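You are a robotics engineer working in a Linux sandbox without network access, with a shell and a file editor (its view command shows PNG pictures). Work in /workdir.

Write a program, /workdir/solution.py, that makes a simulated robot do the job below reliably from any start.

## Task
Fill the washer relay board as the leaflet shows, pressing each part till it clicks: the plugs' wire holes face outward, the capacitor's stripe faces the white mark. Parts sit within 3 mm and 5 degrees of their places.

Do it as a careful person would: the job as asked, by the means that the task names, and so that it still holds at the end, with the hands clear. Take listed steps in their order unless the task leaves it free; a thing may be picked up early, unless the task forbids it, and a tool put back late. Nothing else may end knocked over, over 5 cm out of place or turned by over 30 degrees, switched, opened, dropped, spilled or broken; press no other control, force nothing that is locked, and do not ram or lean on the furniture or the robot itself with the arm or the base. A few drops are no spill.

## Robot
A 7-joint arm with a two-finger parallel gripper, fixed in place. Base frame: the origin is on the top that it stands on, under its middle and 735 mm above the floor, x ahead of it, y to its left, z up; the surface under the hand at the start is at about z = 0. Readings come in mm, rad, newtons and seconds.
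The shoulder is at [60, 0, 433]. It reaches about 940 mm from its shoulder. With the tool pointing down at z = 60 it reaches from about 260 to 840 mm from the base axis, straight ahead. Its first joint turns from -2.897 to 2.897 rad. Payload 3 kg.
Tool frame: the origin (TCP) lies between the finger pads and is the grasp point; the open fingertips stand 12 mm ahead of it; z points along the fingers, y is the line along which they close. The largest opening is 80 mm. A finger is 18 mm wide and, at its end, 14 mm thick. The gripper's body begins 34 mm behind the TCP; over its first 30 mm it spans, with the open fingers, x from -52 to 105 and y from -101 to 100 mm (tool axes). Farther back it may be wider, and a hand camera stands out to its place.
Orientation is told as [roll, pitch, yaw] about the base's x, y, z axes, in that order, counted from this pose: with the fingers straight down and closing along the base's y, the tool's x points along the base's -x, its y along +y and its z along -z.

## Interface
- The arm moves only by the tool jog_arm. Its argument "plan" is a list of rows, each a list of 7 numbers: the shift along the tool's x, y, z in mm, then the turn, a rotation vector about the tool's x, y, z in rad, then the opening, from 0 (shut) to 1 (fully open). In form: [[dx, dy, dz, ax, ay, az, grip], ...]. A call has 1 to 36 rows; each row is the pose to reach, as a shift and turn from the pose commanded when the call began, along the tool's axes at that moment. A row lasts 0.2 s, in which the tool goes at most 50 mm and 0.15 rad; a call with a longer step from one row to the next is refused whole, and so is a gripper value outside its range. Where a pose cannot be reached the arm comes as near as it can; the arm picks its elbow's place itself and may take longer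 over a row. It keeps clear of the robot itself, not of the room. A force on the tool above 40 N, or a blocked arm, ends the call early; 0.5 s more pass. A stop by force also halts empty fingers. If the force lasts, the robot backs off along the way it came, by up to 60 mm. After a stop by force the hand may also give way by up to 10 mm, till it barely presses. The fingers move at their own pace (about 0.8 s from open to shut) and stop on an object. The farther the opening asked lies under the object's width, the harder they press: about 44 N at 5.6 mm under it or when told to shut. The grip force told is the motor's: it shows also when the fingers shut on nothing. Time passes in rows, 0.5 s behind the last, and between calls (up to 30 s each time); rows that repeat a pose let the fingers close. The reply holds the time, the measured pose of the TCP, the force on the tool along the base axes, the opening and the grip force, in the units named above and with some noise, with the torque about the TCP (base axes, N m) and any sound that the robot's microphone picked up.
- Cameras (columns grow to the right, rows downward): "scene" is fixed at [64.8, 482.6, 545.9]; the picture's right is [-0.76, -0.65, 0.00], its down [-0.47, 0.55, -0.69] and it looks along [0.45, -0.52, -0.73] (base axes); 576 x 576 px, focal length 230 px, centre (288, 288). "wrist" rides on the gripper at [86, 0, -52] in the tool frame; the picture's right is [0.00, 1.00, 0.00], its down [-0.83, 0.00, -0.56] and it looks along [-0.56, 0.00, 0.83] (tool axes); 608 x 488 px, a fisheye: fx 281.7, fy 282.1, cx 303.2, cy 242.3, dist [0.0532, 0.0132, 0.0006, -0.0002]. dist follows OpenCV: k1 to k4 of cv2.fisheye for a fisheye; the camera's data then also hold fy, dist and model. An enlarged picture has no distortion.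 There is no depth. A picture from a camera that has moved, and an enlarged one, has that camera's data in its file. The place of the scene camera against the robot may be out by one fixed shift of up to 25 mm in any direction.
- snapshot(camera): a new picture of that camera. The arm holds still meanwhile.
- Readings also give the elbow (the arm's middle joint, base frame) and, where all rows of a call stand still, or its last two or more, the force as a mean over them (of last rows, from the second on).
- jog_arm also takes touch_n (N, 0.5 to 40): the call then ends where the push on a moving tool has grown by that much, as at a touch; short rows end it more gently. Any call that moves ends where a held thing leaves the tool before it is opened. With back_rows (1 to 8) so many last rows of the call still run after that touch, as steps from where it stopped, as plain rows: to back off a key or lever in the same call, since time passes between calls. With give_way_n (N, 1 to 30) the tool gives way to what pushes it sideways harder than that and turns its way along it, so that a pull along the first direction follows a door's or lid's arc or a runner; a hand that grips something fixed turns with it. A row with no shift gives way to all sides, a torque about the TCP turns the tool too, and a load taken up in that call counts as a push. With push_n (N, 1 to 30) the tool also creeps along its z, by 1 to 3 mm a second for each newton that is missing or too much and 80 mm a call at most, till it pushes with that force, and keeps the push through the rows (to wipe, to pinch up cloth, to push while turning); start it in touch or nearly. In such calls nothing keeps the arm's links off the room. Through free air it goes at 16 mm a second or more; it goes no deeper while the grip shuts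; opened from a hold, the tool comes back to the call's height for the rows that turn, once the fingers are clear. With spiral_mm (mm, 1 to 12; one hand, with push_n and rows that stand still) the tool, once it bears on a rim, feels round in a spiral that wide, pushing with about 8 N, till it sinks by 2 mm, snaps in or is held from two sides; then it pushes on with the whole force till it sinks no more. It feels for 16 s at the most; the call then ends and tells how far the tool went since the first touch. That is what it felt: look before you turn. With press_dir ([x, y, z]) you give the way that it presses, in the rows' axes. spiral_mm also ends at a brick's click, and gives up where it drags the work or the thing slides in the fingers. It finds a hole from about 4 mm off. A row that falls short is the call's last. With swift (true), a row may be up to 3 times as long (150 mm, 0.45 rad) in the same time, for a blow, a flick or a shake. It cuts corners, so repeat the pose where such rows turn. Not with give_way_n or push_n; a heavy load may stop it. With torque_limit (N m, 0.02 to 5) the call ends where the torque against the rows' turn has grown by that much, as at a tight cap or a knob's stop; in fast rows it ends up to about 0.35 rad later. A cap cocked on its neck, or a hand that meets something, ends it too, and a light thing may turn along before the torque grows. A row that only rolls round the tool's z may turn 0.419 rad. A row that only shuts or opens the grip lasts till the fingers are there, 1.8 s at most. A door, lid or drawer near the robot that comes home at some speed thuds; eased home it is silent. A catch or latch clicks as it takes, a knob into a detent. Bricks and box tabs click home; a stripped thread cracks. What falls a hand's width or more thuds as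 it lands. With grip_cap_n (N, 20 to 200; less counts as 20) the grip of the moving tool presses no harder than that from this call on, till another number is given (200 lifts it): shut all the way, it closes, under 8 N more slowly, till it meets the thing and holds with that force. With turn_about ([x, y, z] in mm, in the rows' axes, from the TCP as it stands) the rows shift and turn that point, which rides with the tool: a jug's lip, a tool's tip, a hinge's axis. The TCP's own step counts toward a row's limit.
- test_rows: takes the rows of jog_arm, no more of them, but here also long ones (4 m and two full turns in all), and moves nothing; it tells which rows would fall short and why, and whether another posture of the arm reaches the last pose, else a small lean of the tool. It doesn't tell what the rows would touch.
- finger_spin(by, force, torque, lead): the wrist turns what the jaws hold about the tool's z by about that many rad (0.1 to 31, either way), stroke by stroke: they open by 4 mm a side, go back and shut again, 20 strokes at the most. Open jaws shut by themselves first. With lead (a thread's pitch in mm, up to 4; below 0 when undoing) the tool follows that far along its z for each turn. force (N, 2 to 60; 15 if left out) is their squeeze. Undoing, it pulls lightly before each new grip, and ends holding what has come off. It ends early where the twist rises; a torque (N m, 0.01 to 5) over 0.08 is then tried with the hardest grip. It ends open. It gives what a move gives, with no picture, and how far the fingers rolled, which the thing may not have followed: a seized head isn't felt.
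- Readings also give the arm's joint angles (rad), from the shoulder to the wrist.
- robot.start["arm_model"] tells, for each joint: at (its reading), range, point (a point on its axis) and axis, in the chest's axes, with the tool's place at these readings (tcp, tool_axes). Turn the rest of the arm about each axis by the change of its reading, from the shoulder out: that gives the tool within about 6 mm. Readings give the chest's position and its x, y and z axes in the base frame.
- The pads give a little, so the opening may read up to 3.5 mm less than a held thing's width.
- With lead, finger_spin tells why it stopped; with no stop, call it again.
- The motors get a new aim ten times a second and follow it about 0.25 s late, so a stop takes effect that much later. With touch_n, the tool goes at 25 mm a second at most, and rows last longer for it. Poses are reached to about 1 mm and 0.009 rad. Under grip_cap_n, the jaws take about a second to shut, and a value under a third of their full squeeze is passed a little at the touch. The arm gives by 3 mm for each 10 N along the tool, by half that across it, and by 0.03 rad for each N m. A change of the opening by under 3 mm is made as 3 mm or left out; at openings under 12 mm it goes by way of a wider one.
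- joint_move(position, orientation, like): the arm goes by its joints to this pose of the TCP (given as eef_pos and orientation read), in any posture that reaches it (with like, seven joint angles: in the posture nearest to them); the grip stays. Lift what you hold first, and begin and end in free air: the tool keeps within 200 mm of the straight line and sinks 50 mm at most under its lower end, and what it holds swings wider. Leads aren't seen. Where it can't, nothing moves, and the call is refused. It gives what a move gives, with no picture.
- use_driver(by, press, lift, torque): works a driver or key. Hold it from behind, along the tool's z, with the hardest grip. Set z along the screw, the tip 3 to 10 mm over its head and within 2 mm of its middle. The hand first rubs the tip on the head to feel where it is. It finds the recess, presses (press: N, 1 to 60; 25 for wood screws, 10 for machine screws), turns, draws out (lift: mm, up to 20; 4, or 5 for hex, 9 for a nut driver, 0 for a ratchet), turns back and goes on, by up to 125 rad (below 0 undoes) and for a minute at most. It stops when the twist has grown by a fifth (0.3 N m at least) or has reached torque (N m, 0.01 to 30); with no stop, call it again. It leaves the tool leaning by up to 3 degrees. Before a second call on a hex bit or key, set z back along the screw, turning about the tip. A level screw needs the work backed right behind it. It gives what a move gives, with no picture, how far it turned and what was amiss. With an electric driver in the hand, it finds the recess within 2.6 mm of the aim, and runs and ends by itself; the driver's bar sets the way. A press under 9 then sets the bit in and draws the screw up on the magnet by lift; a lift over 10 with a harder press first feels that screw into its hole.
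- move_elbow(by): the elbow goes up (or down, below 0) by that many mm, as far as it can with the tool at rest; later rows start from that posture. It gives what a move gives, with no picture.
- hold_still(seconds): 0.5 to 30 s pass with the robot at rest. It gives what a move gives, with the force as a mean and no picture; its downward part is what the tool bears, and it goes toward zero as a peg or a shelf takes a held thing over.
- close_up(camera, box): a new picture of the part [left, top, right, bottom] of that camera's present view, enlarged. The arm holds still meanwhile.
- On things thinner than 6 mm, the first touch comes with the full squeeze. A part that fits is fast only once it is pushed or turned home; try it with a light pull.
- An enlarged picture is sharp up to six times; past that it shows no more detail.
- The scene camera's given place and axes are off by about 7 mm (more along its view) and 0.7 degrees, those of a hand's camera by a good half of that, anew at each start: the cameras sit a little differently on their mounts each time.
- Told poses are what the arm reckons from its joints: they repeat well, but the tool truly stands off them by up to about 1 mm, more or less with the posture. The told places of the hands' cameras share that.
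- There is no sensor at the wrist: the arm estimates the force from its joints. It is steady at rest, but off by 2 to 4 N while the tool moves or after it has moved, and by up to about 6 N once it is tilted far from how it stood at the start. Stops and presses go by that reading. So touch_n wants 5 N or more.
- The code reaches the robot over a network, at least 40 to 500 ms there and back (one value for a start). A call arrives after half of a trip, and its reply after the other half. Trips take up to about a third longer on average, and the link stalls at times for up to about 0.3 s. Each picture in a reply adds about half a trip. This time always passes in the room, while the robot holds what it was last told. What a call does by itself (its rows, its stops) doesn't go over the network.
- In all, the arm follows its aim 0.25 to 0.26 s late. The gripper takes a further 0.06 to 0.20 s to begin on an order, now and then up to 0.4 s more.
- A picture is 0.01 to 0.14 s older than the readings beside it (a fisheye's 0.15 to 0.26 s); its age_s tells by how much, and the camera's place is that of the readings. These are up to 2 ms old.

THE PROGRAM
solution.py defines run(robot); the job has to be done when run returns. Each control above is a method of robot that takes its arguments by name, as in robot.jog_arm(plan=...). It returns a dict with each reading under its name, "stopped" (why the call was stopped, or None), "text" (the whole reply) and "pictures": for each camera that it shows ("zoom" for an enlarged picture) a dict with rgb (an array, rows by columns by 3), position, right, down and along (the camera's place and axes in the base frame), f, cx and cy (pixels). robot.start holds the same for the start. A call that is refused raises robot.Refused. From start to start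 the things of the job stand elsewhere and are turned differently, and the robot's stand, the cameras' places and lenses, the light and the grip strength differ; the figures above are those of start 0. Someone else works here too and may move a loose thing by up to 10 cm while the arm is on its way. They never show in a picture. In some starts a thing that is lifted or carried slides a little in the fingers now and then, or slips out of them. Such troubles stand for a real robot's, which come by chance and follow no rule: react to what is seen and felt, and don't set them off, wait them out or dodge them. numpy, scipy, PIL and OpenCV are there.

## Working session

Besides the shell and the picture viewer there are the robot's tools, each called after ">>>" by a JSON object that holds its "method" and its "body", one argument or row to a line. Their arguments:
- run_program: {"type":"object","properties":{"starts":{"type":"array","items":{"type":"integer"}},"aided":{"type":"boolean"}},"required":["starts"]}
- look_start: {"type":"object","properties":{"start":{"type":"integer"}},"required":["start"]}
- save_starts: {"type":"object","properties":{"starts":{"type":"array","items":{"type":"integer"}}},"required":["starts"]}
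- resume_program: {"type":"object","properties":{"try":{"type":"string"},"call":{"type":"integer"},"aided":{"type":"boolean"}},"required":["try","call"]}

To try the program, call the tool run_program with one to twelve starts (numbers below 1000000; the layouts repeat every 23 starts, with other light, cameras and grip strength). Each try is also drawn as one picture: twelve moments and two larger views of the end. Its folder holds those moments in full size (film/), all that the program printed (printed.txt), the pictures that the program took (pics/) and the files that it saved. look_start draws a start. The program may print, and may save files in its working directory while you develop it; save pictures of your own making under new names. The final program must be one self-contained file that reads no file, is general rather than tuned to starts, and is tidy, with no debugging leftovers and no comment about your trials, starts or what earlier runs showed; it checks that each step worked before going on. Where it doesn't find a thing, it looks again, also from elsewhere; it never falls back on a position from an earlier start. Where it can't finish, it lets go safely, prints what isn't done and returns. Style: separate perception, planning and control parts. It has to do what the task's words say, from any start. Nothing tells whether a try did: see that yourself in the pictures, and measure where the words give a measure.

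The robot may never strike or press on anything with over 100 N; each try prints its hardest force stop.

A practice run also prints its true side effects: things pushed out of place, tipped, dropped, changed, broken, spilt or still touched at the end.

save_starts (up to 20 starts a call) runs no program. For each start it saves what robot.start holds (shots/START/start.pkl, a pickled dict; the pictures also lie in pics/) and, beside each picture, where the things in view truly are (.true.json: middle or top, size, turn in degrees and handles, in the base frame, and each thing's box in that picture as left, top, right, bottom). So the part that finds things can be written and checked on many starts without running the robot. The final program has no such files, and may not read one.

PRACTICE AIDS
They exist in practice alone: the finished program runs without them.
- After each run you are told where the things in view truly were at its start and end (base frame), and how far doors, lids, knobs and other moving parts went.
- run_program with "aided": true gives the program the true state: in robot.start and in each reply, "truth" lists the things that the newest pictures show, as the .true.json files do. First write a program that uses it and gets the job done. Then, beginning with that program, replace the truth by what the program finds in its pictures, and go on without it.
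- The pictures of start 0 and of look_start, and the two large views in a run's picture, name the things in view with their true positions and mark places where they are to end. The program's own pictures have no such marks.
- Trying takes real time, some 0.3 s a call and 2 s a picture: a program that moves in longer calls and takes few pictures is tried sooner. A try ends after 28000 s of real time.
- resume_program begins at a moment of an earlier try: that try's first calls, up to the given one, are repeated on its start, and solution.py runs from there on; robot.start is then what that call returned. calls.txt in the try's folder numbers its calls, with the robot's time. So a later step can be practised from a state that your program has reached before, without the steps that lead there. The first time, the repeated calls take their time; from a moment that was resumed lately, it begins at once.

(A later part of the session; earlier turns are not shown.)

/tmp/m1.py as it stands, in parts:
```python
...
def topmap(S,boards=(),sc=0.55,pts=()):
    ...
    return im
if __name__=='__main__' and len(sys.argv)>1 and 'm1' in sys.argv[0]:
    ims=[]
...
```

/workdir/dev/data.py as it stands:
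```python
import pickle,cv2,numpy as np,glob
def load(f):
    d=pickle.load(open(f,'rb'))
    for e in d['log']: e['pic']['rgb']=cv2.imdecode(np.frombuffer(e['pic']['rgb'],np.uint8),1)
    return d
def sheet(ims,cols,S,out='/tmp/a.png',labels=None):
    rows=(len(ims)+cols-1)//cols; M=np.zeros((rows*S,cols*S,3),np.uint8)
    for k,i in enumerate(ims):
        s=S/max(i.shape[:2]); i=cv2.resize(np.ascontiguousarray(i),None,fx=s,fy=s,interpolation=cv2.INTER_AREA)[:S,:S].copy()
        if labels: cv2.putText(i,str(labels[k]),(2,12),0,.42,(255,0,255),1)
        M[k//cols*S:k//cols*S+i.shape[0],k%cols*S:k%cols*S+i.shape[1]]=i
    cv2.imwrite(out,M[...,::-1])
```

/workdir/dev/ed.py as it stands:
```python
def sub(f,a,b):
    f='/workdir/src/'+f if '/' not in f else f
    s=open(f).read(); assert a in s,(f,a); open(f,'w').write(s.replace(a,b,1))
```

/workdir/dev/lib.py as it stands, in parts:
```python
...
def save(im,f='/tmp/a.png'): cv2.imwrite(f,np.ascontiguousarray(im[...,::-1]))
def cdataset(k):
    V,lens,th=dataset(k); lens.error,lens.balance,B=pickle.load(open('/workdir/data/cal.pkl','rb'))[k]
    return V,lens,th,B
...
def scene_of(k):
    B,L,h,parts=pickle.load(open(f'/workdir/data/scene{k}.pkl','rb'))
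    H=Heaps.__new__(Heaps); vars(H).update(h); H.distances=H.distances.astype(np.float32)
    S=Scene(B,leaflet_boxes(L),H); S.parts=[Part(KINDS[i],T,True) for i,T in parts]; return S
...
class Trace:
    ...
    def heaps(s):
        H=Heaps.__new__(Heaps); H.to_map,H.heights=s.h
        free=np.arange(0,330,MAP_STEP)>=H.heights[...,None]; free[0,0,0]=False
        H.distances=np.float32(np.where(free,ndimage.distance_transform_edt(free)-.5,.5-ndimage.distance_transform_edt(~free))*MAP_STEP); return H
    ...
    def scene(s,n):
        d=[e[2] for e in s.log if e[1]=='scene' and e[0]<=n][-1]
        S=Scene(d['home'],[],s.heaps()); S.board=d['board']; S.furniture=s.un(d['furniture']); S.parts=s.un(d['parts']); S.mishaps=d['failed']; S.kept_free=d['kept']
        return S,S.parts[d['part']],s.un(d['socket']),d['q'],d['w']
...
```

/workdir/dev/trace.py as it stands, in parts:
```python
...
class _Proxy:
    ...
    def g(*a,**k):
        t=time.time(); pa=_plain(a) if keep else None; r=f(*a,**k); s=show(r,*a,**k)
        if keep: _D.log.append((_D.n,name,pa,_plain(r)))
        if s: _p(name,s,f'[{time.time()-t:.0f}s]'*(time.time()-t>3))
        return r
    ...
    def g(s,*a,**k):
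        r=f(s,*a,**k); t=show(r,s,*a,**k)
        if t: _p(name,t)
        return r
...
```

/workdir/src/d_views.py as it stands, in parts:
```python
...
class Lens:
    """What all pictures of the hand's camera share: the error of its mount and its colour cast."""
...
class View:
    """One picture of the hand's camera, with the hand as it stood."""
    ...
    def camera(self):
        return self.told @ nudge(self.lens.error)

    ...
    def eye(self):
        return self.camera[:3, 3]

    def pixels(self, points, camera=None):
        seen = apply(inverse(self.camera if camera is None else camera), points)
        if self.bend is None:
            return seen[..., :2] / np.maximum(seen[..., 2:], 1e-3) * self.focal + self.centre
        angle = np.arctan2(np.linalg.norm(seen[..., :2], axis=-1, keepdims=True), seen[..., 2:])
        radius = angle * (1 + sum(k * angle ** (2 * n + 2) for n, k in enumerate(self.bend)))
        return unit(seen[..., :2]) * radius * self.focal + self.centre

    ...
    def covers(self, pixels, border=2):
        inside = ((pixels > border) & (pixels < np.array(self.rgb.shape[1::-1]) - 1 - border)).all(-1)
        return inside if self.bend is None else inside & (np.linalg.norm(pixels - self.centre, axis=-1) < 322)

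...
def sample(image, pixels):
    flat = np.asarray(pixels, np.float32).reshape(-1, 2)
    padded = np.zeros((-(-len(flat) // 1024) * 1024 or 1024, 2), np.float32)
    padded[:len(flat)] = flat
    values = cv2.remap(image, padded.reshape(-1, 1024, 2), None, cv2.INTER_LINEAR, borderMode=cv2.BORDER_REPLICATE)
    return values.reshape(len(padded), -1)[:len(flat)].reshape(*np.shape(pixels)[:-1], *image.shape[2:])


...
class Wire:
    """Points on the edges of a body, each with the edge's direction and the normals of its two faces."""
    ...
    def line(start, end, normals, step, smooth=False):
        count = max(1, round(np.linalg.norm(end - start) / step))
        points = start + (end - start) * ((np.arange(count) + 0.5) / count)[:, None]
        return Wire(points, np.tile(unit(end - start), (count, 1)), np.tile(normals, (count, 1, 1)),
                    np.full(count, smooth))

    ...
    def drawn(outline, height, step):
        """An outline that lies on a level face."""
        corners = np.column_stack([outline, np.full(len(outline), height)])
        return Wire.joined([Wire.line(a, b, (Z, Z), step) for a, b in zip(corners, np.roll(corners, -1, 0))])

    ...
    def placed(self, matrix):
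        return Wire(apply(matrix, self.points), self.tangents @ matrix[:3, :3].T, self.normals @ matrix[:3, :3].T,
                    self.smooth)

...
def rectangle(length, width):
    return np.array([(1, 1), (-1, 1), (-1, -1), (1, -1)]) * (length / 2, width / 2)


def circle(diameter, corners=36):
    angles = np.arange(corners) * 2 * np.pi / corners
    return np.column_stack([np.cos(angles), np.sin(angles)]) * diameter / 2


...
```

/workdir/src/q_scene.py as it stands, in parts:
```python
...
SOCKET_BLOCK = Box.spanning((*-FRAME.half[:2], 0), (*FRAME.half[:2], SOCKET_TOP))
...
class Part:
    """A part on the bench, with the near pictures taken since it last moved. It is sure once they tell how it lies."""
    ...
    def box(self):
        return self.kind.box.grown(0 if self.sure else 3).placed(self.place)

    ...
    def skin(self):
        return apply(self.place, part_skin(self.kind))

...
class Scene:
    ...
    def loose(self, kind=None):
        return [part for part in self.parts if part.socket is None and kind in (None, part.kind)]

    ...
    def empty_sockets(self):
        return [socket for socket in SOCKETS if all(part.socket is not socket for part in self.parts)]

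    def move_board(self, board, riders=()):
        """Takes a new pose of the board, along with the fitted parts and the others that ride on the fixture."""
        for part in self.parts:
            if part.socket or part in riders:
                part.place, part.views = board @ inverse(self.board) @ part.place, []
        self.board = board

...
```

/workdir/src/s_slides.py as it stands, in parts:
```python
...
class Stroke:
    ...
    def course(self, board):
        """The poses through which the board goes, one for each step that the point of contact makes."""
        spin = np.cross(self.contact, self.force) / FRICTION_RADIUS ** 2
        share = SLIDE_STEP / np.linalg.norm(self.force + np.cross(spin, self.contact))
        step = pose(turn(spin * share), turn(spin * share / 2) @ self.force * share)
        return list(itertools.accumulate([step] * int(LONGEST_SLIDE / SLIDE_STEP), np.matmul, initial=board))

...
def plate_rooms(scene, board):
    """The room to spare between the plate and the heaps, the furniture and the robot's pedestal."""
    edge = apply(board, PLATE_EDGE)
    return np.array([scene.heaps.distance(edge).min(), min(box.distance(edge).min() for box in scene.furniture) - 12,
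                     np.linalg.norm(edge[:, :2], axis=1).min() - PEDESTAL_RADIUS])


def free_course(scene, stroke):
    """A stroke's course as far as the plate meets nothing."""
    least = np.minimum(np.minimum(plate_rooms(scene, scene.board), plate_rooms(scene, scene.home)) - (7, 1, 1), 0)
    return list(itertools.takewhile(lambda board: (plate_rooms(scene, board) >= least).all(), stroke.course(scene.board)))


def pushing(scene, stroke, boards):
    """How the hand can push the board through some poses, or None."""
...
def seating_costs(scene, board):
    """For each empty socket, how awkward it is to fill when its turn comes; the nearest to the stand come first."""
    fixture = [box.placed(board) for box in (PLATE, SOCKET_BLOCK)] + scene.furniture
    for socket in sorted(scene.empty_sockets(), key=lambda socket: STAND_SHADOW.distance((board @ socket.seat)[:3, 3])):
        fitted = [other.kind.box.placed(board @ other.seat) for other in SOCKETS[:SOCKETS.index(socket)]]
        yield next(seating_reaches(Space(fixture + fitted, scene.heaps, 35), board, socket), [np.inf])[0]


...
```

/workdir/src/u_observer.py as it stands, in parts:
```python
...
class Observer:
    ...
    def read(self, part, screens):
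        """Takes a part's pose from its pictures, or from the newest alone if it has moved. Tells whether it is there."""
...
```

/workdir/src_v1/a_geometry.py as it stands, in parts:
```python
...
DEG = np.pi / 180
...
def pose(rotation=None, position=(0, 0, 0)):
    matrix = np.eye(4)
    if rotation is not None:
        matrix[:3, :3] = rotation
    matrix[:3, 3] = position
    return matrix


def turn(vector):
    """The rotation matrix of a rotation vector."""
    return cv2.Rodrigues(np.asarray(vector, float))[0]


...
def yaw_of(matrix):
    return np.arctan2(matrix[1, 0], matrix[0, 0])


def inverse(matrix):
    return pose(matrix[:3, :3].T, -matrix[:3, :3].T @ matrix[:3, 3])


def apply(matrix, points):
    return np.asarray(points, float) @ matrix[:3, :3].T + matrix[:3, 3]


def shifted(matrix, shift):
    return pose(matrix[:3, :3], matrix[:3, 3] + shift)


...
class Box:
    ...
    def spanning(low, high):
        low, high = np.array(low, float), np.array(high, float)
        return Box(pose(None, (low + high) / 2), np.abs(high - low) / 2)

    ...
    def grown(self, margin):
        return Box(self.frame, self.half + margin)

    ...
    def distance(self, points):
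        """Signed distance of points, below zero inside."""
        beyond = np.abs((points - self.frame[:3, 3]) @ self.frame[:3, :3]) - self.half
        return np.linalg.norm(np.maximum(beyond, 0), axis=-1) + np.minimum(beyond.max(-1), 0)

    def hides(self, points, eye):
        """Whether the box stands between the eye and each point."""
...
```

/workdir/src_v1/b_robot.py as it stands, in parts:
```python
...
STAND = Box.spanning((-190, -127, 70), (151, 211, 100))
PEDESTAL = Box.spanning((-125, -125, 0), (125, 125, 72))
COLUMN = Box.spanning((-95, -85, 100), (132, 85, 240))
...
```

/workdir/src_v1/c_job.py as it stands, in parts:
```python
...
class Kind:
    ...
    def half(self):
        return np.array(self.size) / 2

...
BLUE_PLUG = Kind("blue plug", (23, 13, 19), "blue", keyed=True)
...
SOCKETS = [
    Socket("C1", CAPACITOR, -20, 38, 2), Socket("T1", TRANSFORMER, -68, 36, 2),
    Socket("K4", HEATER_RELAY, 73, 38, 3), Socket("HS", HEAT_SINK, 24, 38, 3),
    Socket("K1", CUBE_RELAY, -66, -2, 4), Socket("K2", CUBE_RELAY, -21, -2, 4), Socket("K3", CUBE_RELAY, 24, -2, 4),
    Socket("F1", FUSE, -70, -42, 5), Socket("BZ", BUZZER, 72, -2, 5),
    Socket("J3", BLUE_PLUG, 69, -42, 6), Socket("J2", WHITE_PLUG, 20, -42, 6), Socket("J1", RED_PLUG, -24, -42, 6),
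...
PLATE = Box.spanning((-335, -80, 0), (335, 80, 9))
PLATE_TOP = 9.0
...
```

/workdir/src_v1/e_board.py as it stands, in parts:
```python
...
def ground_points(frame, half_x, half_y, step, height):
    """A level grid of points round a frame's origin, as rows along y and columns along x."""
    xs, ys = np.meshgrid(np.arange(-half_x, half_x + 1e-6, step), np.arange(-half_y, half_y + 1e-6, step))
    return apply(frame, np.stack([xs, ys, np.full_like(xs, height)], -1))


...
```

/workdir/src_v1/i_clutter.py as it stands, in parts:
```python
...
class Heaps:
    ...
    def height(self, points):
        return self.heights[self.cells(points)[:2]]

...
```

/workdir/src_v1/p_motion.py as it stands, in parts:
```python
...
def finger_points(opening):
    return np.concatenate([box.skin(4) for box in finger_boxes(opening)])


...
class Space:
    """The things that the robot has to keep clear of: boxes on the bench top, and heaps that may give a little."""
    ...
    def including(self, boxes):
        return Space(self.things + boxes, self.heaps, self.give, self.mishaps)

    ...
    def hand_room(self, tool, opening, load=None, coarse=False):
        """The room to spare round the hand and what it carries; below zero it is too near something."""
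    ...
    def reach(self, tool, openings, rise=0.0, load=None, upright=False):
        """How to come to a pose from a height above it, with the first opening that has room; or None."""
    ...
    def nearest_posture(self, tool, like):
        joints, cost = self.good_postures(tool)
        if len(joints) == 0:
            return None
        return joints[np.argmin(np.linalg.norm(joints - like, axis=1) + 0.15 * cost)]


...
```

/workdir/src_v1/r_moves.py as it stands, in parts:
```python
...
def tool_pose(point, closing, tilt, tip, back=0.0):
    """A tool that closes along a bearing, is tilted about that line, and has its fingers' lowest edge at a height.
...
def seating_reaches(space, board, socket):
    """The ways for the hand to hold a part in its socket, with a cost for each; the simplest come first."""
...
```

```bash
cd /workdir && export OMP_NUM_THREADS=1 OPENBLAS_NUM_THREADS=1 && cat > /tmp/f3.py <<'E'
exec(open('/workdir/dev/lib.py').read())
for k in (3,0):
  S=scene_of(k)
  print(plate_rooms(S,S.board))
  for st in STROKES:
    if st.inward[1]==1 and st.force[0]==0 and st.contact[0]<-100:
        c=free_course(S,st); full=st.course(S.board)
        print(st.contact,len(c),plate_rooms(S,full[min(len(c),40)]).round(),bool(pushing(S,st,c[:2])),bool(pushing(S,st,c[:20])),np.round(list(seating_costs(S,c[min(20,len(c)-1)]))[:3],1))
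E
python3 /tmp/f3.py
```

```text
[21.734 72.51  14.174]
[-105.  -80.   -0.] 15 [ 15.  -4. 144.] False False [0.4 0.2 0.2]
[-140.  -80.   -0.] 19 [ 44.  -3. 145.] False False [0.4 0.2 0.2]
[-175.  -80.   -0.] 24 [ 64.  -4. 139.] False False [0.4 0.2 0.2]
[-210.  -80.   -0.] 27 [ 86.  -5. 124.] False False [0.4 0.2 0.2]
[-245.  -80.   -0.] 30 [104.  -4. 111.] False False [0.4 0.2 0.2]
[-280.  -80.   -0.] 33 [122.  -3.  99.] False False [0.4 0.2 0.2]
[-315.  -80.   -0.] 37 [142.  -5.  89.] False False [0.4 0.2 0.2]
[33.5   38.69  15.144]
[-105.  -80.   -0.] 9 [22. -1. 98.] False False [2.6 1.4 0. ]
[-140.  -80.   -0.] 13 [ 31.  -1. 114.] False False [0.4 0.2 0. ]
[-175.  -80.   -0.] 18 [ 57.  -1. 123.] False False [0.4 0.2 0.2]
[-210.  -80.   -0.] 24 [ 73.  -1. 122.] False False [0.4 0.2 0.2]
[-245.  -80.   -0.] 30 [102.  -4. 112.] False False [0.4 0.2 0.2]
[-280.  -80.   -0.] 33 [121.  -3. 100.] False False [0.4 0.2 0.2]
[-315.  -80.   -0.] 37 [140.  -5.  89.] False False [0.4 0.2 0.2]
```

```bash
cd /workdir && export OMP_NUM_THREADS=1 OPENBLAS_NUM_THREADS=1 && cat > src/s_slides.py <<'E'


# ======================================================================================
# Planning: sliding the fixture where the robot's stand is in the hand's way
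# ======================================================================================

FRICTION_RADIUS = 170.0
SLIDE_STEP, MOST_STEPS, PUSH_GAP = 10.0, 36, 7.0
PEDESTAL_RADIUS = 136.0
STAND_SHADOW = STAND.grown((0, 0, 100))
PLATE_EDGE = Wire.drawn(rectangle(*2 * PLATE.half[:2]), PLATE_TOP / 2, 16).points
# The outline of the room that the upright hand takes over the sockets, in the board's axes.
HAND_SHADOW = Wire.drawn([(176, 64), (-174, 64), (-174, -68), (-86, -68), (-86, -94), (86, -94), (86, -68), (176, -68)],
                         0, 12).points


class Stroke:
    """A push square on the plate's edge, given by a point and the inward normal there in the board's axes."""

    def __init__(self, contact, inward):
        self.contact, self.inward = contact, inward
        spin = np.cross(contact, inward) / FRICTION_RADIUS ** 2
        share = SLIDE_STEP / np.linalg.norm(inward + np.cross(spin, contact))
        step = pose(turn(spin * share), turn(spin * share / 2) @ inward * share)
        self.course = np.array([np.linalg.matrix_power(step, count) for count in range(MOST_STEPS + 1)])
        self.trouble = 0.5 + (1.0 + np.arange(MOST_STEPS + 1) / 4) * abs(inward[0]) + np.arange(MOST_STEPS + 1) / 25

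    def tools(self, tilt):
        """Poses on the board at which the shut fingertips touch the edge."""
        for closing in np.array([0, 180, 90, 270, 30, 60, 120, 150, 210, 240, 300, 330]) * DEG:
            tool = tool_pose(np.zeros(3), closing, tilt, 3.2)
            tips = apply(tool, finger_points(0))
            tips = tips[tips[:, 2] < PLATE_TOP + 2]
            ahead = tips @ self.inward
            yield shifted(tool, (self.contact - tips[ahead > ahead.max() - 1].mean(0)) * (1, 1, 0))


STROKES = [Stroke(side * axis * (axis @ PLATE.half) + across * place, -side * axis)
           for axis, across, places in ((Y, X, np.arange(-315, 316, 35)), (X, Y, (-40, 0, 40)))
           for side in (-1, 1) for place in places]


@dataclass
class Push:
    """A stroke through some poses of the board, with the tool's pose on the board and the way down to the edge."""
    stroke: Stroke
    boards: np.ndarray
    tool: np.ndarray
    reach: Reach


def carried(boards, points):
    """Points that are given in the board's axes, for each of many poses of the board."""
    return np.einsum("bij,nj->bni", boards[:, :3, :3], np.reshape(points, (-1, 3))) + boards[:, None, :3, 3]


def furniture_distance(scene, points):
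    return np.min([box.distance(points) for box in scene.furniture], 0)


def plate_rooms(scene, boards):
    """For each of many poses, the plate's room to spare from the heaps, the furniture and the robot's pedestal."""
    edge = carried(boards, PLATE_EDGE)
    return np.stack([12 - scene.heaps.height(edge), furniture_distance(scene, edge) - 14,
                     np.linalg.norm(edge[..., :2], axis=-1) - PEDESTAL_RADIUS], -1).min(1)


def free_courses(scene, board):
    """The strokes that the hand may come at, each with its poses from a given one on till the plate meets something."""
    least = np.minimum(plate_rooms(scene, np.array([board, scene.home])).min(0) - (8, 1, 1), 0)
    for stroke in STROKES:
        if STAND_SHADOW.distance(apply(board, stroke.contact - 16 * stroke.inward)) > 20:
            boards = board @ stroke.course
            yield stroke, boards[np.logical_and.accumulate((plate_rooms(scene, boards) >= least).all(1))]


def pushing(scene, stroke, boards):
    """How the hand can push the board through some poses, or None."""
    riders = scene.riders()
    resting = scene.furniture + [part.box for part in scene.loose() if part not in riders
                                 and PLATE.placed(boards[0]).distance(part.middle) > 0]
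    moving = [PLATE, SOCKET_BLOCK] + [part.box.placed(inverse(scene.board)) for part in scene.parts if part.socket or part in riders]
    around = Space([box.grown(5) for box in resting], scene.heaps, 12, scene.mishaps)
    space = around.including([box.placed(boards[0]) for box in moving])

    def goes_through(tool, joints):
        for board in boards[::-3][::-1]:
            before, joints = joints, around.nearest_posture(board @ tool, joints) if around.hand_room(board @ tool, 0) > 0 else None
            if joints is None or np.abs(joints - before).max() > 0.45:
                return False
        return True

    for tilt in np.array([0, -14, 14, -26, 28, 38]) * DEG:
        pushes = [Push(stroke, boards, tool, space.reach(boards[0] @ shifted(tool, -stroke.inward * PUSH_GAP), [0], 36))
                  for tool in stroke.tools(tilt)]
        for push in sorted((push for push in pushes if push.reach), key=lambda push: round(push.reach.costs.min(), 1))[:4]:
            if push.reach.costs.min() < 2.2 and goes_through(push.tool, push.reach.joints[push.reach.costs.argmin()]):
                return push
    return None


def plan_slide(scene, grief):
    """The one or two pushes that lessen a grief, told for many poses of the board, most beyond their own trouble."""
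    options = [(grief(scene.board[None])[0], [])]

    def add(before, trouble, stroke, boards):
        costs = trouble + stroke.trouble[:len(boards)] + grief(boards)
        options.append((costs.min(), before + [(stroke, boards[:costs.argmin() + 1])]))

    for first, boards in free_courses(scene, scene.board):
        add([], 0, first, boards)
        if pushing(scene, first, boards[:2]):
            for count in (2, 4, 7, 11, 16, 23):
                if count < len(boards) and first.trouble[count] + 0.5 < min(options[0][0], 6):
                    for second, further in free_courses(scene, boards[count]):
                        add([(first, boards[:count + 1])], first.trouble[count] + 0.2, second, further)
    found = {}
    for _, legs in sorted(options, key=lambda option: option[0]):
        for stroke, boards in legs:
            if (stroke, boards.tobytes()) not in found:
                found[stroke, boards.tobytes()] = pushing(scene, stroke, boards)
            if not found[stroke, boards.tobytes()]:
                break
        else:
            return [found[stroke, boards.tobytes()] for stroke, boards in legs]


def lack_of_room(scene, urgency, stuck=None):
    """A grief: how much the stand and the furniture cramp the sockets, the parts on the plate, and a stuck part."""
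    riders = scene.riders()
    middles = [apply(inverse(scene.board), part.middle) for part in riders]
    weights = np.array([8 if part is stuck else 0.5 for part in riders])

    def grief(boards):
        points = carried(boards, middles)
        cramped = np.maximum(62 - STAND_SHADOW.distance(points), 0) / 30 + np.maximum(75 - furniture_distance(scene, points), 0) / 50
        overlap = np.maximum(8 - STAND_SHADOW.distance(carried(boards, HAND_SHADOW)).min(1), 0)
        return urgency * (overlap / 12 + (overlap / 22) ** 2 + cramped @ weights)
    return grief


def out_of_place(scene):
    """A grief: how far the fixture is from where it stood at first."""
    def grief(boards):
        marks = X * FRICTION_RADIUS * np.array([[1], [-1]])
        offsets = carried(boards, marks) - apply(scene.home, marks)
        return np.maximum(np.sqrt((offsets ** 2).sum(-1).mean(-1)) - 6, 0) / 8
    return grief


def swept_parts(scene, boards, within):
    """The parts on the bench that the plate comes near on its way through some poses."""
    riders = scene.riders()
    return [part for part in scene.loose() if part not in riders
            and min(PLATE.placed(board).distance(part.skin[::3]).min() for board in boards) < within]


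def can_be_filled(scene):
    """Whether the hand has room to fill each empty socket when its turn comes."""
    fixture = [box.placed(scene.board) for box in (PLATE, SOCKET_BLOCK)] + scene.furniture
    for socket in scene.empty_sockets():
        fitted = [other.kind.box.placed(scene.board @ other.seat) for other in SOCKETS[:SOCKETS.index(socket)]]
        if not any(seating_reaches(Space(fixture + fitted, scene.heaps, 35), scene.board, socket)):
            return False
    return True
E
cat > dev/t_slide.py <<'E'
exec(open('/workdir/dev/m1.py').read().split("if __name__=='__main__' and len")[0])
def rel(S,B): E=inverse(S.home)@B; return f'({E[0,3]:.0f},{E[1,3]:.0f},{np.degrees(yaw_of(E)):.0f})'
def tilts(scene):
    o=[];board=scene.board
    for s in SOCKETS:
        r=next(seating_reaches(Space([PLATE.placed(board),SOCKET_BLOCK.placed(board)]+[x.kind.box.placed(board@x.seat) for x in SOCKETS[:SOCKETS.index(s)]]+scene.furniture),board,s),None)
        o.append('X' if r is None else f'{np.degrees(np.arcsin(r[1].tool[2,0])):.0f}')
    return ' '.join(o)
def bring(S,g,rho,trail,pts):
    global FRICTION_RADIUS
    for i in range(10):
        t=time.time(); r=plan_slide(S,g)
        if not r: print('  none',round(time.time()-t)); break
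        p=r[0]; n=min(len(p.boards)-1,13)
        for x in swept_parts(S,np.concatenate([x.boards for x in r]),0): S.parts.remove(x); print('  moved',x.kind.name)
        FRICTION_RADIUS=rho; B=S.board@Stroke(p.stroke.contact,p.stroke.inward).course[n]; FRICTION_RADIUS=170.
        pts.append(p.reach.tool[:3,3]); S.move_board(B,S.riders()); trail.append(B)
        print('  push',[(*x.stroke.contact[:2].astype(int).tolist(),len(x.boards)*10-10) for x in r],f'tilt {np.degrees(np.arcsin(p.reach.tool[2,0])):.0f} cost {p.reach.costs.min():.1f}',rel(S,B),f'grief {g(B[None])[0]:.1f} rooms',plate_rooms(S,B[None]).round(),round(time.time()-t),flush=True)
rho=float(sys.argv[1])
for k in map(int,sys.argv[2:]):
    S=scene_of(k); t=time.time(); stuck=S.loose(BLUE_PLUG)[0] if k in(20,22) else None
    print(k,can_be_filled(S)); trail=[];pts=[]
    bring(S,lack_of_room(S,1,stuck),rho,trail,pts); print('  ',tilts(S))
    im=topmap(S,trail[-1:],pts=pts); cv2.putText(im,str(k),(5,20),0,.7,(0,0,0),2); save(im,f'/tmp/sl{k}.png')
    S.parts=[Part(s.kind,S.board@s.seat,True,s) for s in SOCKETS]; print('  back'); bring(S,out_of_place(S),rho,trail,pts)
E
(timeout 560 python3 dev/t_slide.py 200 0 21 20 1 > /tmp/o1 2>&1 & timeout 560 python3 dev/t_slide.py 200 3 2 22 6 > /tmp/o2 2>&1; wait; cat /tmp/o1 /tmp/o2)
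```

```text
0 False
  moved cube relay
  moved buzzer
  moved white plug
  push [(280, 80, 110), (-245, -80, 140)] tilt 0 cost 0.2 (-5,-36,-15) grief 6.2 rooms [[12. 98.  0.]] 10
  push [(-280, -80, 180)] tilt -26 cost 0.3 (12,3,-32) grief 1.4 rooms [[12. 70. 50.]] 8
  push [(-245, -80, 30)] tilt 0 cost 0.2 (19,13,-36) grief 0.0 rooms [[12. 59. 60.]] 11
  none 4
   0 0 0 0 0 0 0 -12 0 0 0 0
  back
  push [(-175, 80, 110), (245, -80, 110)] tilt 0 cost 0.2 (-10,-40,-21) grief 8.5 rooms [[ 12. 111.  -1.]] 14
  push [(245, -80, 130)] tilt 0 cost 0.2 (0,9,-3) grief 0.8 rooms [[12. 34. 30.]] 8
  push [(-175, 80, 10)] tilt 0 cost 0.2 (0,4,-1) grief 0.0 rooms [[12. 36. 22.]] 3
  none 3
21 False
  push [(-210, -80, 240)] tilt 38 cost 0.7 (10,60,-18) grief 5.7 rooms [[12.  2. 66.]] 8
  push [(-315, -80, 150)] tilt 0 cost 0.2 (26,92,-35) grief 0.0 rooms [[12. -6. 71.]] 10
  none 3
   0 0 0 0 0 0 0 0 0 0 0 -12
  back
  push [(-175, 80, 210)] tilt 0 cost 0.2 (-5,28,-17) grief 6.4 rooms [[12. 35. 33.]] 9
  push [(-315, 80, 120)] tilt 0 cost 0.2 (-11,-6,-1) grief 0.9 rooms [[12. 34.  8.]] 13
  none 3
20 True
  push [(280, -80, 70), (-175, -80, 30)] tilt 0 cost 0.3 (-2,23,9) grief 1.6 rooms [[12. 18. 47.]] 8
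  push [(-245, -80, 30)] tilt 0 cost 0.2 (-3,35,5) grief 0.1 rooms [[12. 28. 55.]] 9
  none 3
   0 0 0 0 0 0 0 0 0 0 0 0
  back
  push [(70, 80, 40)] tilt 0 cost 0.2 (-1,-0,2) grief 0.0 rooms [[12. 81. 16.]] 10
  none 3
1 False
  moved heat sink
  moved heater relay
  moved buzzer
  moved white plug
  push [(-315, -80, 20), (-280, -80, 230)] tilt -14 cost 0.7 (0,6,-3) grief 6.4 rooms [[ 12. 127.  23.]] 10
  push [(-245, -80, 200)] tilt 38 cost 0.6 (10,55,-20) grief 2.8 rooms [[ 12. 122.  79.]] 11
  push [(-175, -80, 40)] tilt -14 cost 0.2 (19,76,-26) grief 0.0 rooms [[12. 80. 97.]] 17
  none 4
   0 0 0 0 0 0 0 -12 0 0 0 0
  back
  push [(-175, 80, 160)] tilt 0 cost 0.2 (-2,7,-8) grief 2.3 rooms [[ 12. 155.  29.]] 17
  push [(-315, 80, 50)] tilt 0 cost 0.2 (-3,-7,-2) grief 0.4 rooms [[ 12. 134.  10.]] 11
  none 3
3 False
  none 13
   0 38 0 0 X X 0 X 0 0 X X
  back
  none 3
2 False
  push [(280, -80, 70)] tilt 38 cost 0.3 (-2,23,9) grief 0.1 rooms [[12. -1. 63.]] 10
  none 3
   0 0 0 0 0 0 0 0 0 0 0 0
  back
  push [(280, 80, 70)] tilt -14 cost 0.8 (0,0,-0) grief 0.0 rooms [[12. 42. 13.]] 8
  none 3
22 True
  push [(-70, -80, 80)] tilt -26 cost 0.2 (4,71,-7) grief 0.0 rooms [[12. 47. 61.]] 9
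  none 4
   0 0 0 0 0 0 0 0 0 0 0 0
  back
  push [(-70, 80, 80)] tilt 0 cost 0.2 (0,-0,0) grief 0.0 rooms [[12. 78. 15.]] 12
  none 3
6 False
  moved buzzer
  push [(-315, -80, 280)] tilt -14 cost 0.7 (5,36,-17) grief 6.2 rooms [[ 12. 124.  60.]] 8
  push [(-175, -80, 80)] tilt 38 cost 0.2 (22,77,-28) grief 0.0 rooms [[12. 71. 97.]] 17
  none 5
   0 0 0 0 0 0 0 0 0 0 0 0
  back
  push [(-175, 80, 170)] tilt 0 cost 0.2 (-1,9,-10) grief 3.0 rooms [[ 12. 116.  31.]] 17
  push [(-315, 80, 60)] tilt 0 cost 0.2 (-3,-8,-2) grief 0.5 rooms [[12. 91.  9.]] 10
  none 3
```

```bash
cd /workdir && export OMP_NUM_THREADS=1 && ls runs/016_start120 runs/016_start120/film | head -40; cat > /tmp/f4.py <<'E'
exec(open('/workdir/dev/lib.py').read())
best=[]
for r in ('016_start120','016_start133'):
  for f in glob.glob(f'/workdir/runs/{r}/pics/*wrist.json'):
    d=json.load(open(f)); best.append((d['position'][2],f,d['position']))
print(sorted(best)[:3])
for k in (0,1,21,2):
    V,lens,th,B=cdataset(k)
    print(k,{t:[(v.eye.round().tolist(),v.bend is not None) for v in vs][:3] for t,vs in V.items() if min(v.eye[2] for v in vs)<260 and any(v.bend is not None for v in vs)})
S=scene_of(3)
for st,b in free_courses(S,S.board):
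    if len(b)>2: print(st.contact[:2],len(b),bool(pushing(S,st,b[:2])),end='; ')
E
python3 /tmp/f4.py
```

```text
runs/016_start120:
calls.txt
film
film.png
pics
printed.txt
solution.py
trace.pkl

runs/016_start120/film:
00_0s.png
01_48s.png
02_104s.png
03_165s.png
04_259s.png
05_375s.png
06_586s.png
07_765s.png
08_943s.png
09_1163s.png
10_1364s.png
11_1658s.png
[(311.6, '/workdir/runs/016_start133/pics/000_wrist.json', [414.6, 107.7, 311.6]), (339.6, '/workdir/runs/016_start120/pics/000_wrist.json', [399.6, -45.7, 339.6]), (379.6, '/workdir/runs/016_start120/pics/042_wrist.json', [211.7, 175.2, 379.6])]
0 {}
1 {}
21 {}
2 {}
[-315.  -80.] 36 False; [  0. -80.] 8 False; [ 35. -80.] 7 True; [ 70. -80.] 6 True; [105. -80.] 6 True; [140. -80.] 6 True; [175. -80.] 7 True; [210. -80.] 7 True; [245. -80.] 8 True; [280. -80.] 8 True; [315. -80.] 9 True; [-315.   80.] 3 True; [-280.   80.] 3 False; [-245.   80.] 3 False; [70. 80.] 3 True; [105.  80.] 4 True; [140.  80.] 5 True; [175.  80.] 7 True; [210.  80.] 10 True; [245.  80.] 13 True; [280.  80.] 16 True; [315.  80.] 20 True; [-335.  -40.] 5 False; [-335.    0.] 5 False; [-335.   40.] 6 False; [335. -40.] 4 False; [335.   0.] 3 True; [335.  40.] 4 True; 
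```

View /workdir/shots/21/pics/000_scene.png

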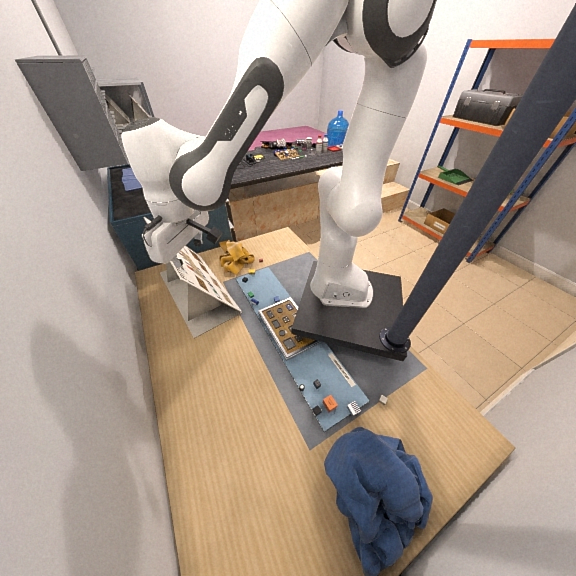

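```bash
cd /workdir && export OMP_NUM_THREADS=1 && cat > /tmp/f5.py <<'E'
exec(open('/workdir/dev/lib.py').read())
ims=[]
for k in (21,0,2,18,10,5):
    d=json.load(open(f'/workdir/shots/{k}/pics/000_scene.json')); rgb=cv2.imread(f'/workdir/shots/{k}/pics/000_scene.png')[...,::-1].copy()
    v=View(d|{'rgb':rgb},Lens(),pose(None,(0,0,2000)),80); B=scene_of(k).home
    g=ground_points(B,800,500,2.5,0)[::-1]; im=sample(rgb,v.pixels(g)).copy()
    for y in range(-400,401,100): cv2.line(im,(0,(500-y)*2//5),(640,(500-y)*2//5),(255,0,0) if y else (255,255,0),1); cv2.putText(im,str(y),(2,(500-y)*2//5-2),0,.35,(0,0,0))
    for x in (-600,-300,0,300,600): cv2.line(im,((x+800)*2//5,0),((x+800)*2//5,400),(255,0,0),1)
    ims.append(im)
save(np.vstack([np.hstack(ims[i:i+2]) for i in range(0,6,2)]))
E
python3 /tmp/f5.py
```

```text
(no output)
```

View /tmp/a.png

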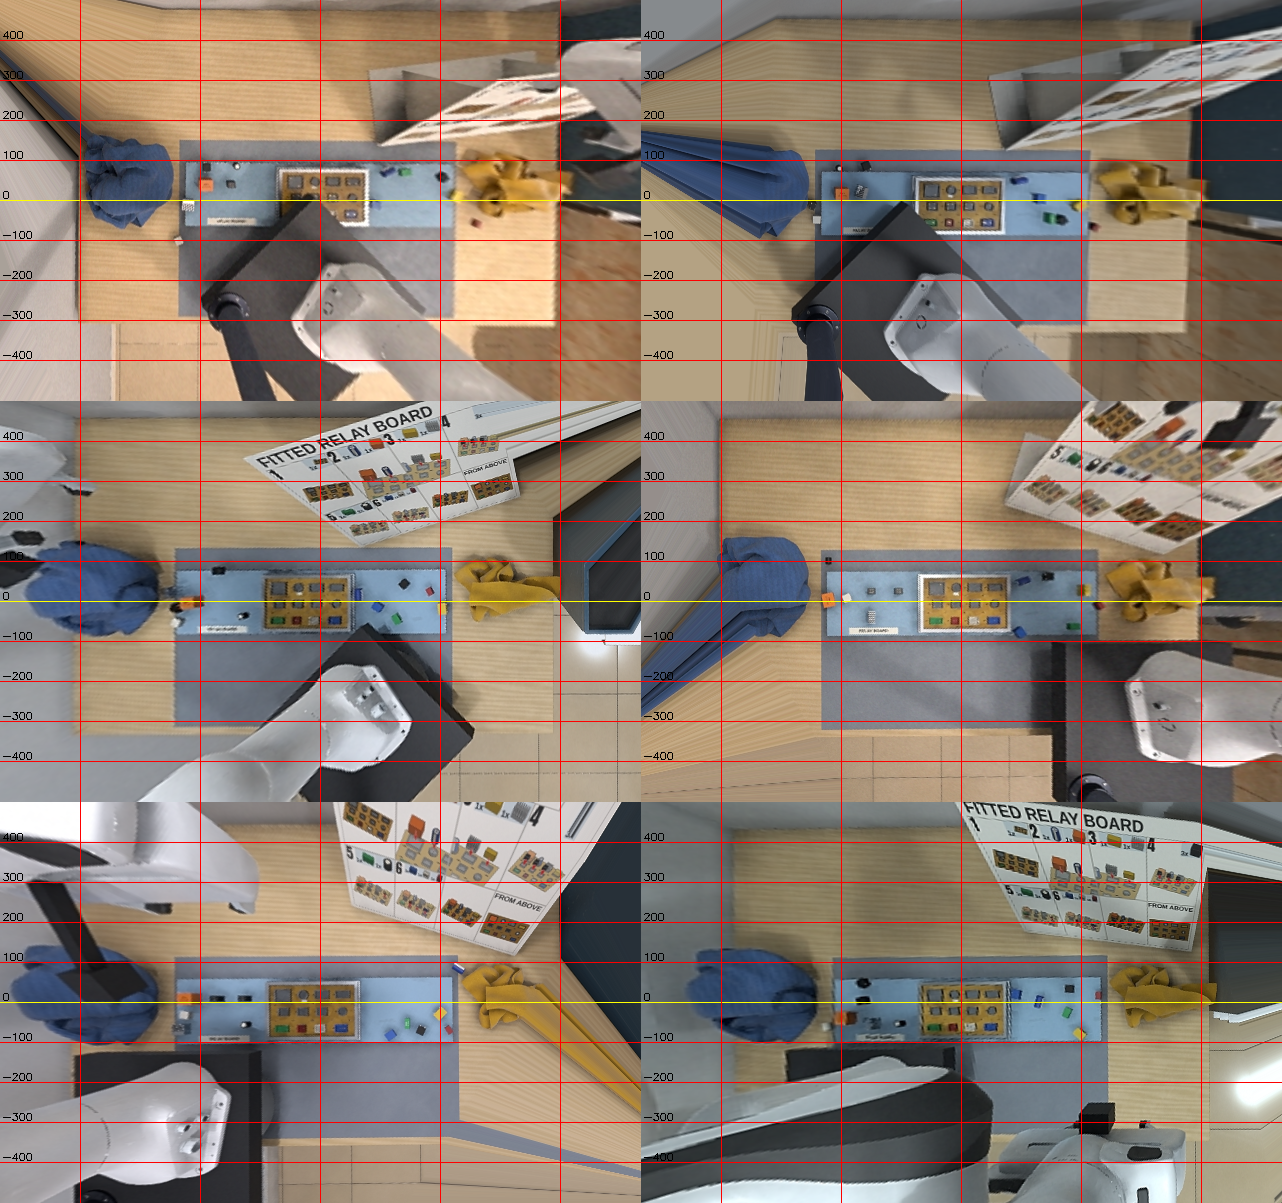

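```bash
cd /workdir && export OMP_NUM_THREADS=1 && cat > /tmp/f6.py <<'E'
exec(open('/workdir/dev/lib.py').read())
c=[]
g=ground_points(pose(),260,260,1.3,0)
ring=np.column_stack([circle(260),np.zeros(36)])
for k in range(23):
    V,lens,th,B=cdataset(k)
    for t,vs in V.items():
        for v in vs:
            n=(v.covers(v.pixels(ring))&~STAND.hides(ring,v.eye)&~PLATE.placed(B).hides(ring,v.eye)&(((ring-v.eye)@v.camera[:3,2])>50)).sum()
            if n>5: c.append((n,k,t,(sample(v.rgb,v.pixels(g)).astype(np.float32)/255)**.6*255))
    c=sorted(c,key=lambda x:-x[0])[:6]
ims=[]
for n,k,t,im in c:
    im=im.astype(np.uint8).copy(); print(n,k,t)
    for r in (100,150): 
        for a in range(0,360,6): im[int(200+r/1.3*np.sin(a*DEG)),int(200+r/1.3*np.cos(a*DEG))]=(255,0,0)
    ims.append(im)
save(np.vstack([np.hstack(ims[i:i+3]) for i in range(0,6,3)]))
E
python3 /tmp/f6.py
```

```text
15 10 station
15 15 station
15 16 station
14 4 map
14 5 map
14 7 map
```

View /tmp/a.png

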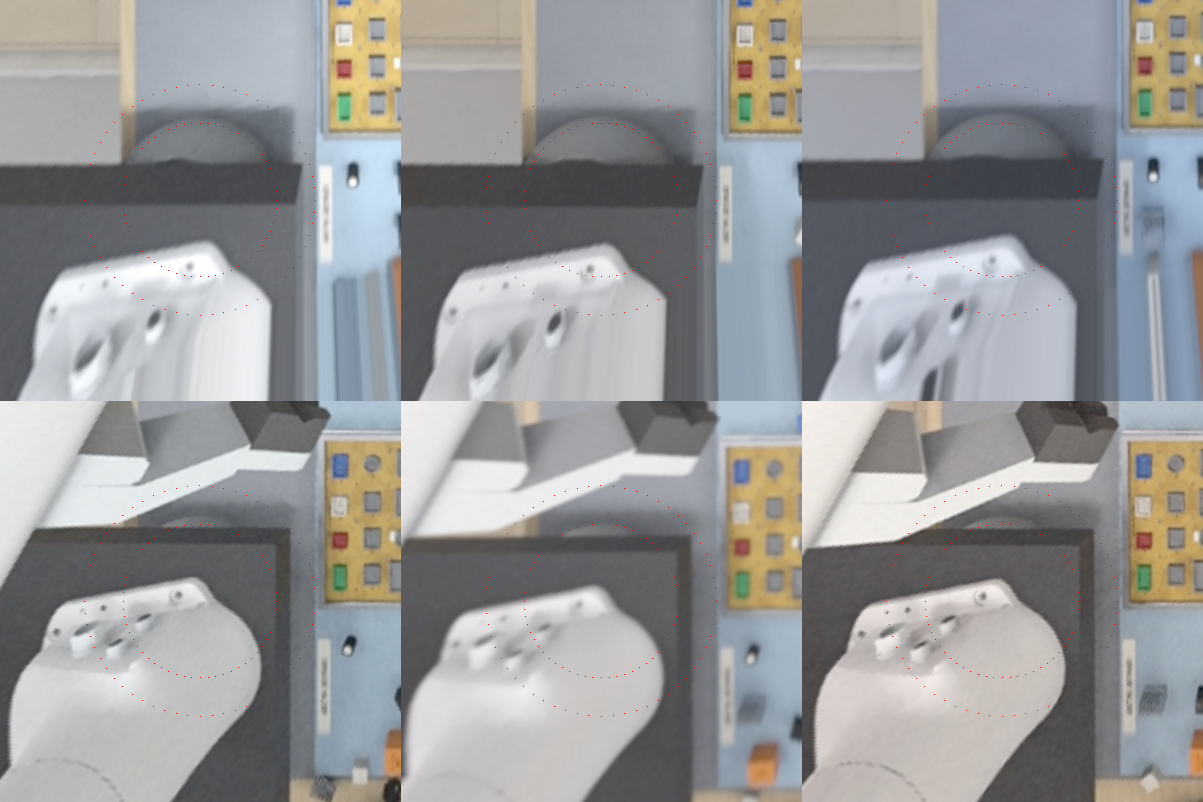

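```bash
cd /workdir && export OMP_NUM_THREADS=1 OPENBLAS_NUM_THREADS=1 && python3 - <<'E'
exec(open('dev/ed.py').read())
sub('b_robot.py','PEDESTAL = Box.spanning((-125, -125, 0), (125, 125, 72))','PEDESTAL = Box.spanning((-106, -106, 0), (106, 106, 72))')
sub('s_slides.py','PEDESTAL_RADIUS = 136.0\n','')
sub('s_slides.py','np.linalg.norm(edge[..., :2], axis=-1) - PEDESTAL_RADIUS]','np.linalg.norm(edge[..., :2], axis=-1) - PEDESTAL.half[0] - 22]')
sub('s_slides.py','''    riders = scene.riders()
    resting = scene.furniture + [part.box for part in scene.loose() if part not in riders
                                 and PLATE.placed(boards[0]).distance(part.middle) > 0]
''','''    riders = scene.riders()
    cleared = riders + swept_parts(scene, boards[1:], -1.5)
    resting = scene.furniture + [part.box for part in scene.loose() if part not in cleared]
''')
s=open('src/s_slides.py').read()
i=s.index('def swept_parts'); j=s.index('def can_be_filled'); blk=s[i:j]
s=s[:i]+s[j:]; k=s.index('def pushing'); s=s[:k]+blk+s[k:]
s=s.replace('''            and min(PLATE.placed(board).distance(part.skin[::3]).min() for board in boards) < within]''','''            and any(PLATE.distance(apply(inverse(board), part.skin[::3])).min() < within for board in boards)]''')
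open('src/s_slides.py','w').write(s)
sub('/workdir/dev/t_slide.py','for x in r]),0)','for x in r]),-1.5)')
E
(timeout 560 python3 dev/t_slide.py 150 0 21 20 1 > /tmp/o1 2>&1 & timeout 560 python3 dev/t_slide.py 150 3 2 22 6 > /tmp/o2 2>&1; wait; cat /tmp/o1 /tmp/o2 | grep -v none)
```

```text
0 False
  moved cube relay
  moved buzzer
  moved white plug
  push [(280, 80, 110), (-245, -80, 140)] tilt 0 cost 0.2 (-4,-24,-17) grief 6.2 rooms [[12. 89. 23.]] 11
  push [(-245, -80, 130)] tilt 38 cost 0.2 (12,7,-39) grief 0.3 rooms [[12. 68. 57.]] 12
   0 0 0 0 0 0 0 -12 0 0 0 -12
  back
  push [(-245, 80, 160), (175, -80, 80)] tilt 0 cost 0.2 (-4,-24,-17) grief 6.2 rooms [[12. 89. 23.]] 14
  push [(280, -80, 110)] tilt 0 cost 0.2 (0,-0,0) grief 0.0 rooms [[12. 37. 23.]] 12
21 False
  push [(-210, -80, 240)] tilt 38 cost 0.7 (8,41,-23) grief 6.2 rooms [[12. 27. 50.]] 10
  push [(-175, -80, 100)] tilt 0 cost 0.2 (30,76,-41) grief 0.7 rooms [[12.  9. 51.]] 14
  push [(-105, -80, 10)] tilt 0 cost 0.2 (34,81,-43) grief 0.1 rooms [[12.  5. 53.]] 3
   0 0 0 0 0 0 0 0 0 0 -12 -12
  back
  push [(-245, 80, 270)] tilt 0 cost 1.2 (16,52,-21) grief 9.6 rooms [[12. 12. 65.]] 7
  push [(-175, 80, 120)] tilt 0 cost 0.2 (7,4,1) grief 0.3 rooms [[12. 19. 25.]] 12
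20 True
  push [(280, -80, 70), (-175, -80, 30)] tilt 0 cost 0.3 (-1,15,11) grief 3.3 rooms [[12. 18. 49.]] 11
  push [(-175, -80, 40)] tilt 38 cost 0.2 (-3,31,4) grief 1.2 rooms [[12. 40. 58.]] 11
  push [(315, -80, 10)] tilt 0 cost 0.2 (-4,33,5) grief 0.1 rooms [[12. 30. 62.]] 8
   0 0 0 0 0 0 0 -12 0 0 0 0
  back
  push [(70, 80, 40)] tilt 0 cost 0.2 (-2,1,-1) grief 0.0 rooms [[12. 93. 22.]] 11
1 False
  moved buzzer
  push [(-315, -80, 20), (-280, -80, 230)] tilt -14 cost 0.7 (0,4,-3) grief 6.4 rooms [[ 12. 131.  30.]] 13
  push [(-280, -80, 230)] tilt -14 cost 0.7 (6,31,-23) grief 6.2 rooms [[ 12. 138.  61.]] 12
  push [(-175, -80, 70)] tilt -26 cost 0.2 (20,56,-36) grief 0.1 rooms [[12. 59. 75.]] 18
   0 0 0 0 0 0 0 -12 0 0 0 0
  back
  push [(-280, 80, 240)] tilt 0 cost 0.7 (8,31,-16) grief 6.3 rooms [[ 12. 145.  64.]] 15
  push [(-210, 80, 90)] tilt 0 cost 0.2 (4,1,0) grief 0.0 rooms [[ 12. 116.  25.]] 15
3 False
  moved transformer
  moved heater relay
  moved cube relay
  moved buzzer
  push [(315, 80, 160), (-245, -80, 140)] tilt 0 cost 0.2 (-4,-23,-19) grief 6.2 rooms [[ 12. 117.  23.]] 13
  push [(-245, -80, 130)] tilt 38 cost 0.2 (13,7,-40) grief 0.1 rooms [[12. 83. 55.]] 12
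   0 0 0 0 0 0 0 -12 0 0 0 -12
  back
  push [(-280, 80, 160), (245, -80, 100)] tilt 0 cost 0.2 (-1,-18,-20) grief 7.0 rooms [[ 12. 112.  31.]] 14
  push [(-280, 80, 40), (210, -80, 80)] tilt 0 cost 0.2 (-4,-26,-14) grief 5.4 rooms [[ 12. 116.  17.]] 12
  push [(210, -80, 80)] tilt 0 cost 0.2 (-0,0,0) grief 0.0 rooms [[12. 70. 22.]] 10
2 False
  push [(280, -80, 70)] tilt 38 cost 0.3 (-1,15,11) grief 0.1 rooms [[12.  3. 67.]] 12
   0 0 0 0 0 0 0 0 0 -12 0 0
  back
  push [(280, 80, 60)] tilt -14 cost 0.7 (-0,2,2) grief 0.0 rooms [[12. 37. 28.]] 9
22 True
  push [(-70, -80, 80)] tilt -26 cost 0.2 (6,64,-11) grief 1.8 rooms [[12. 61. 45.]] 11
  push [(-35, -80, 10)] tilt -14 cost 0.2 (8,73,-12) grief 0.1 rooms [[12. 53. 51.]] 13
   0 0 0 0 0 0 0 0 0 0 0 0
  back
  push [(-70, 80, 90)] tilt 0 cost 0.2 (1,1,1) grief 0.0 rooms [[12. 74. 26.]] 13
6 False
  moved buzzer
  push [(-315, -80, 280)] tilt -14 cost 0.7 (4,23,-19) grief 6.2 rooms [[ 12. 137.  54.]] 9
  push [(-175, -80, 90)] tilt 38 cost 0.2 (21,56,-35) grief 0.2 rooms [[12. 61. 75.]] 17
   0 0 0 0 0 0 0 -12 0 0 0 0
  back
  push [(-280, 80, 230)] tilt 0 cost 0.6 (9,30,-15) grief 6.1 rooms [[ 12. 123.  63.]] 15
  push [(-210, 80, 90)] tilt 0 cost 0.2 (5,1,1) grief 0.0 rooms [[12. 67. 23.]] 15
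```

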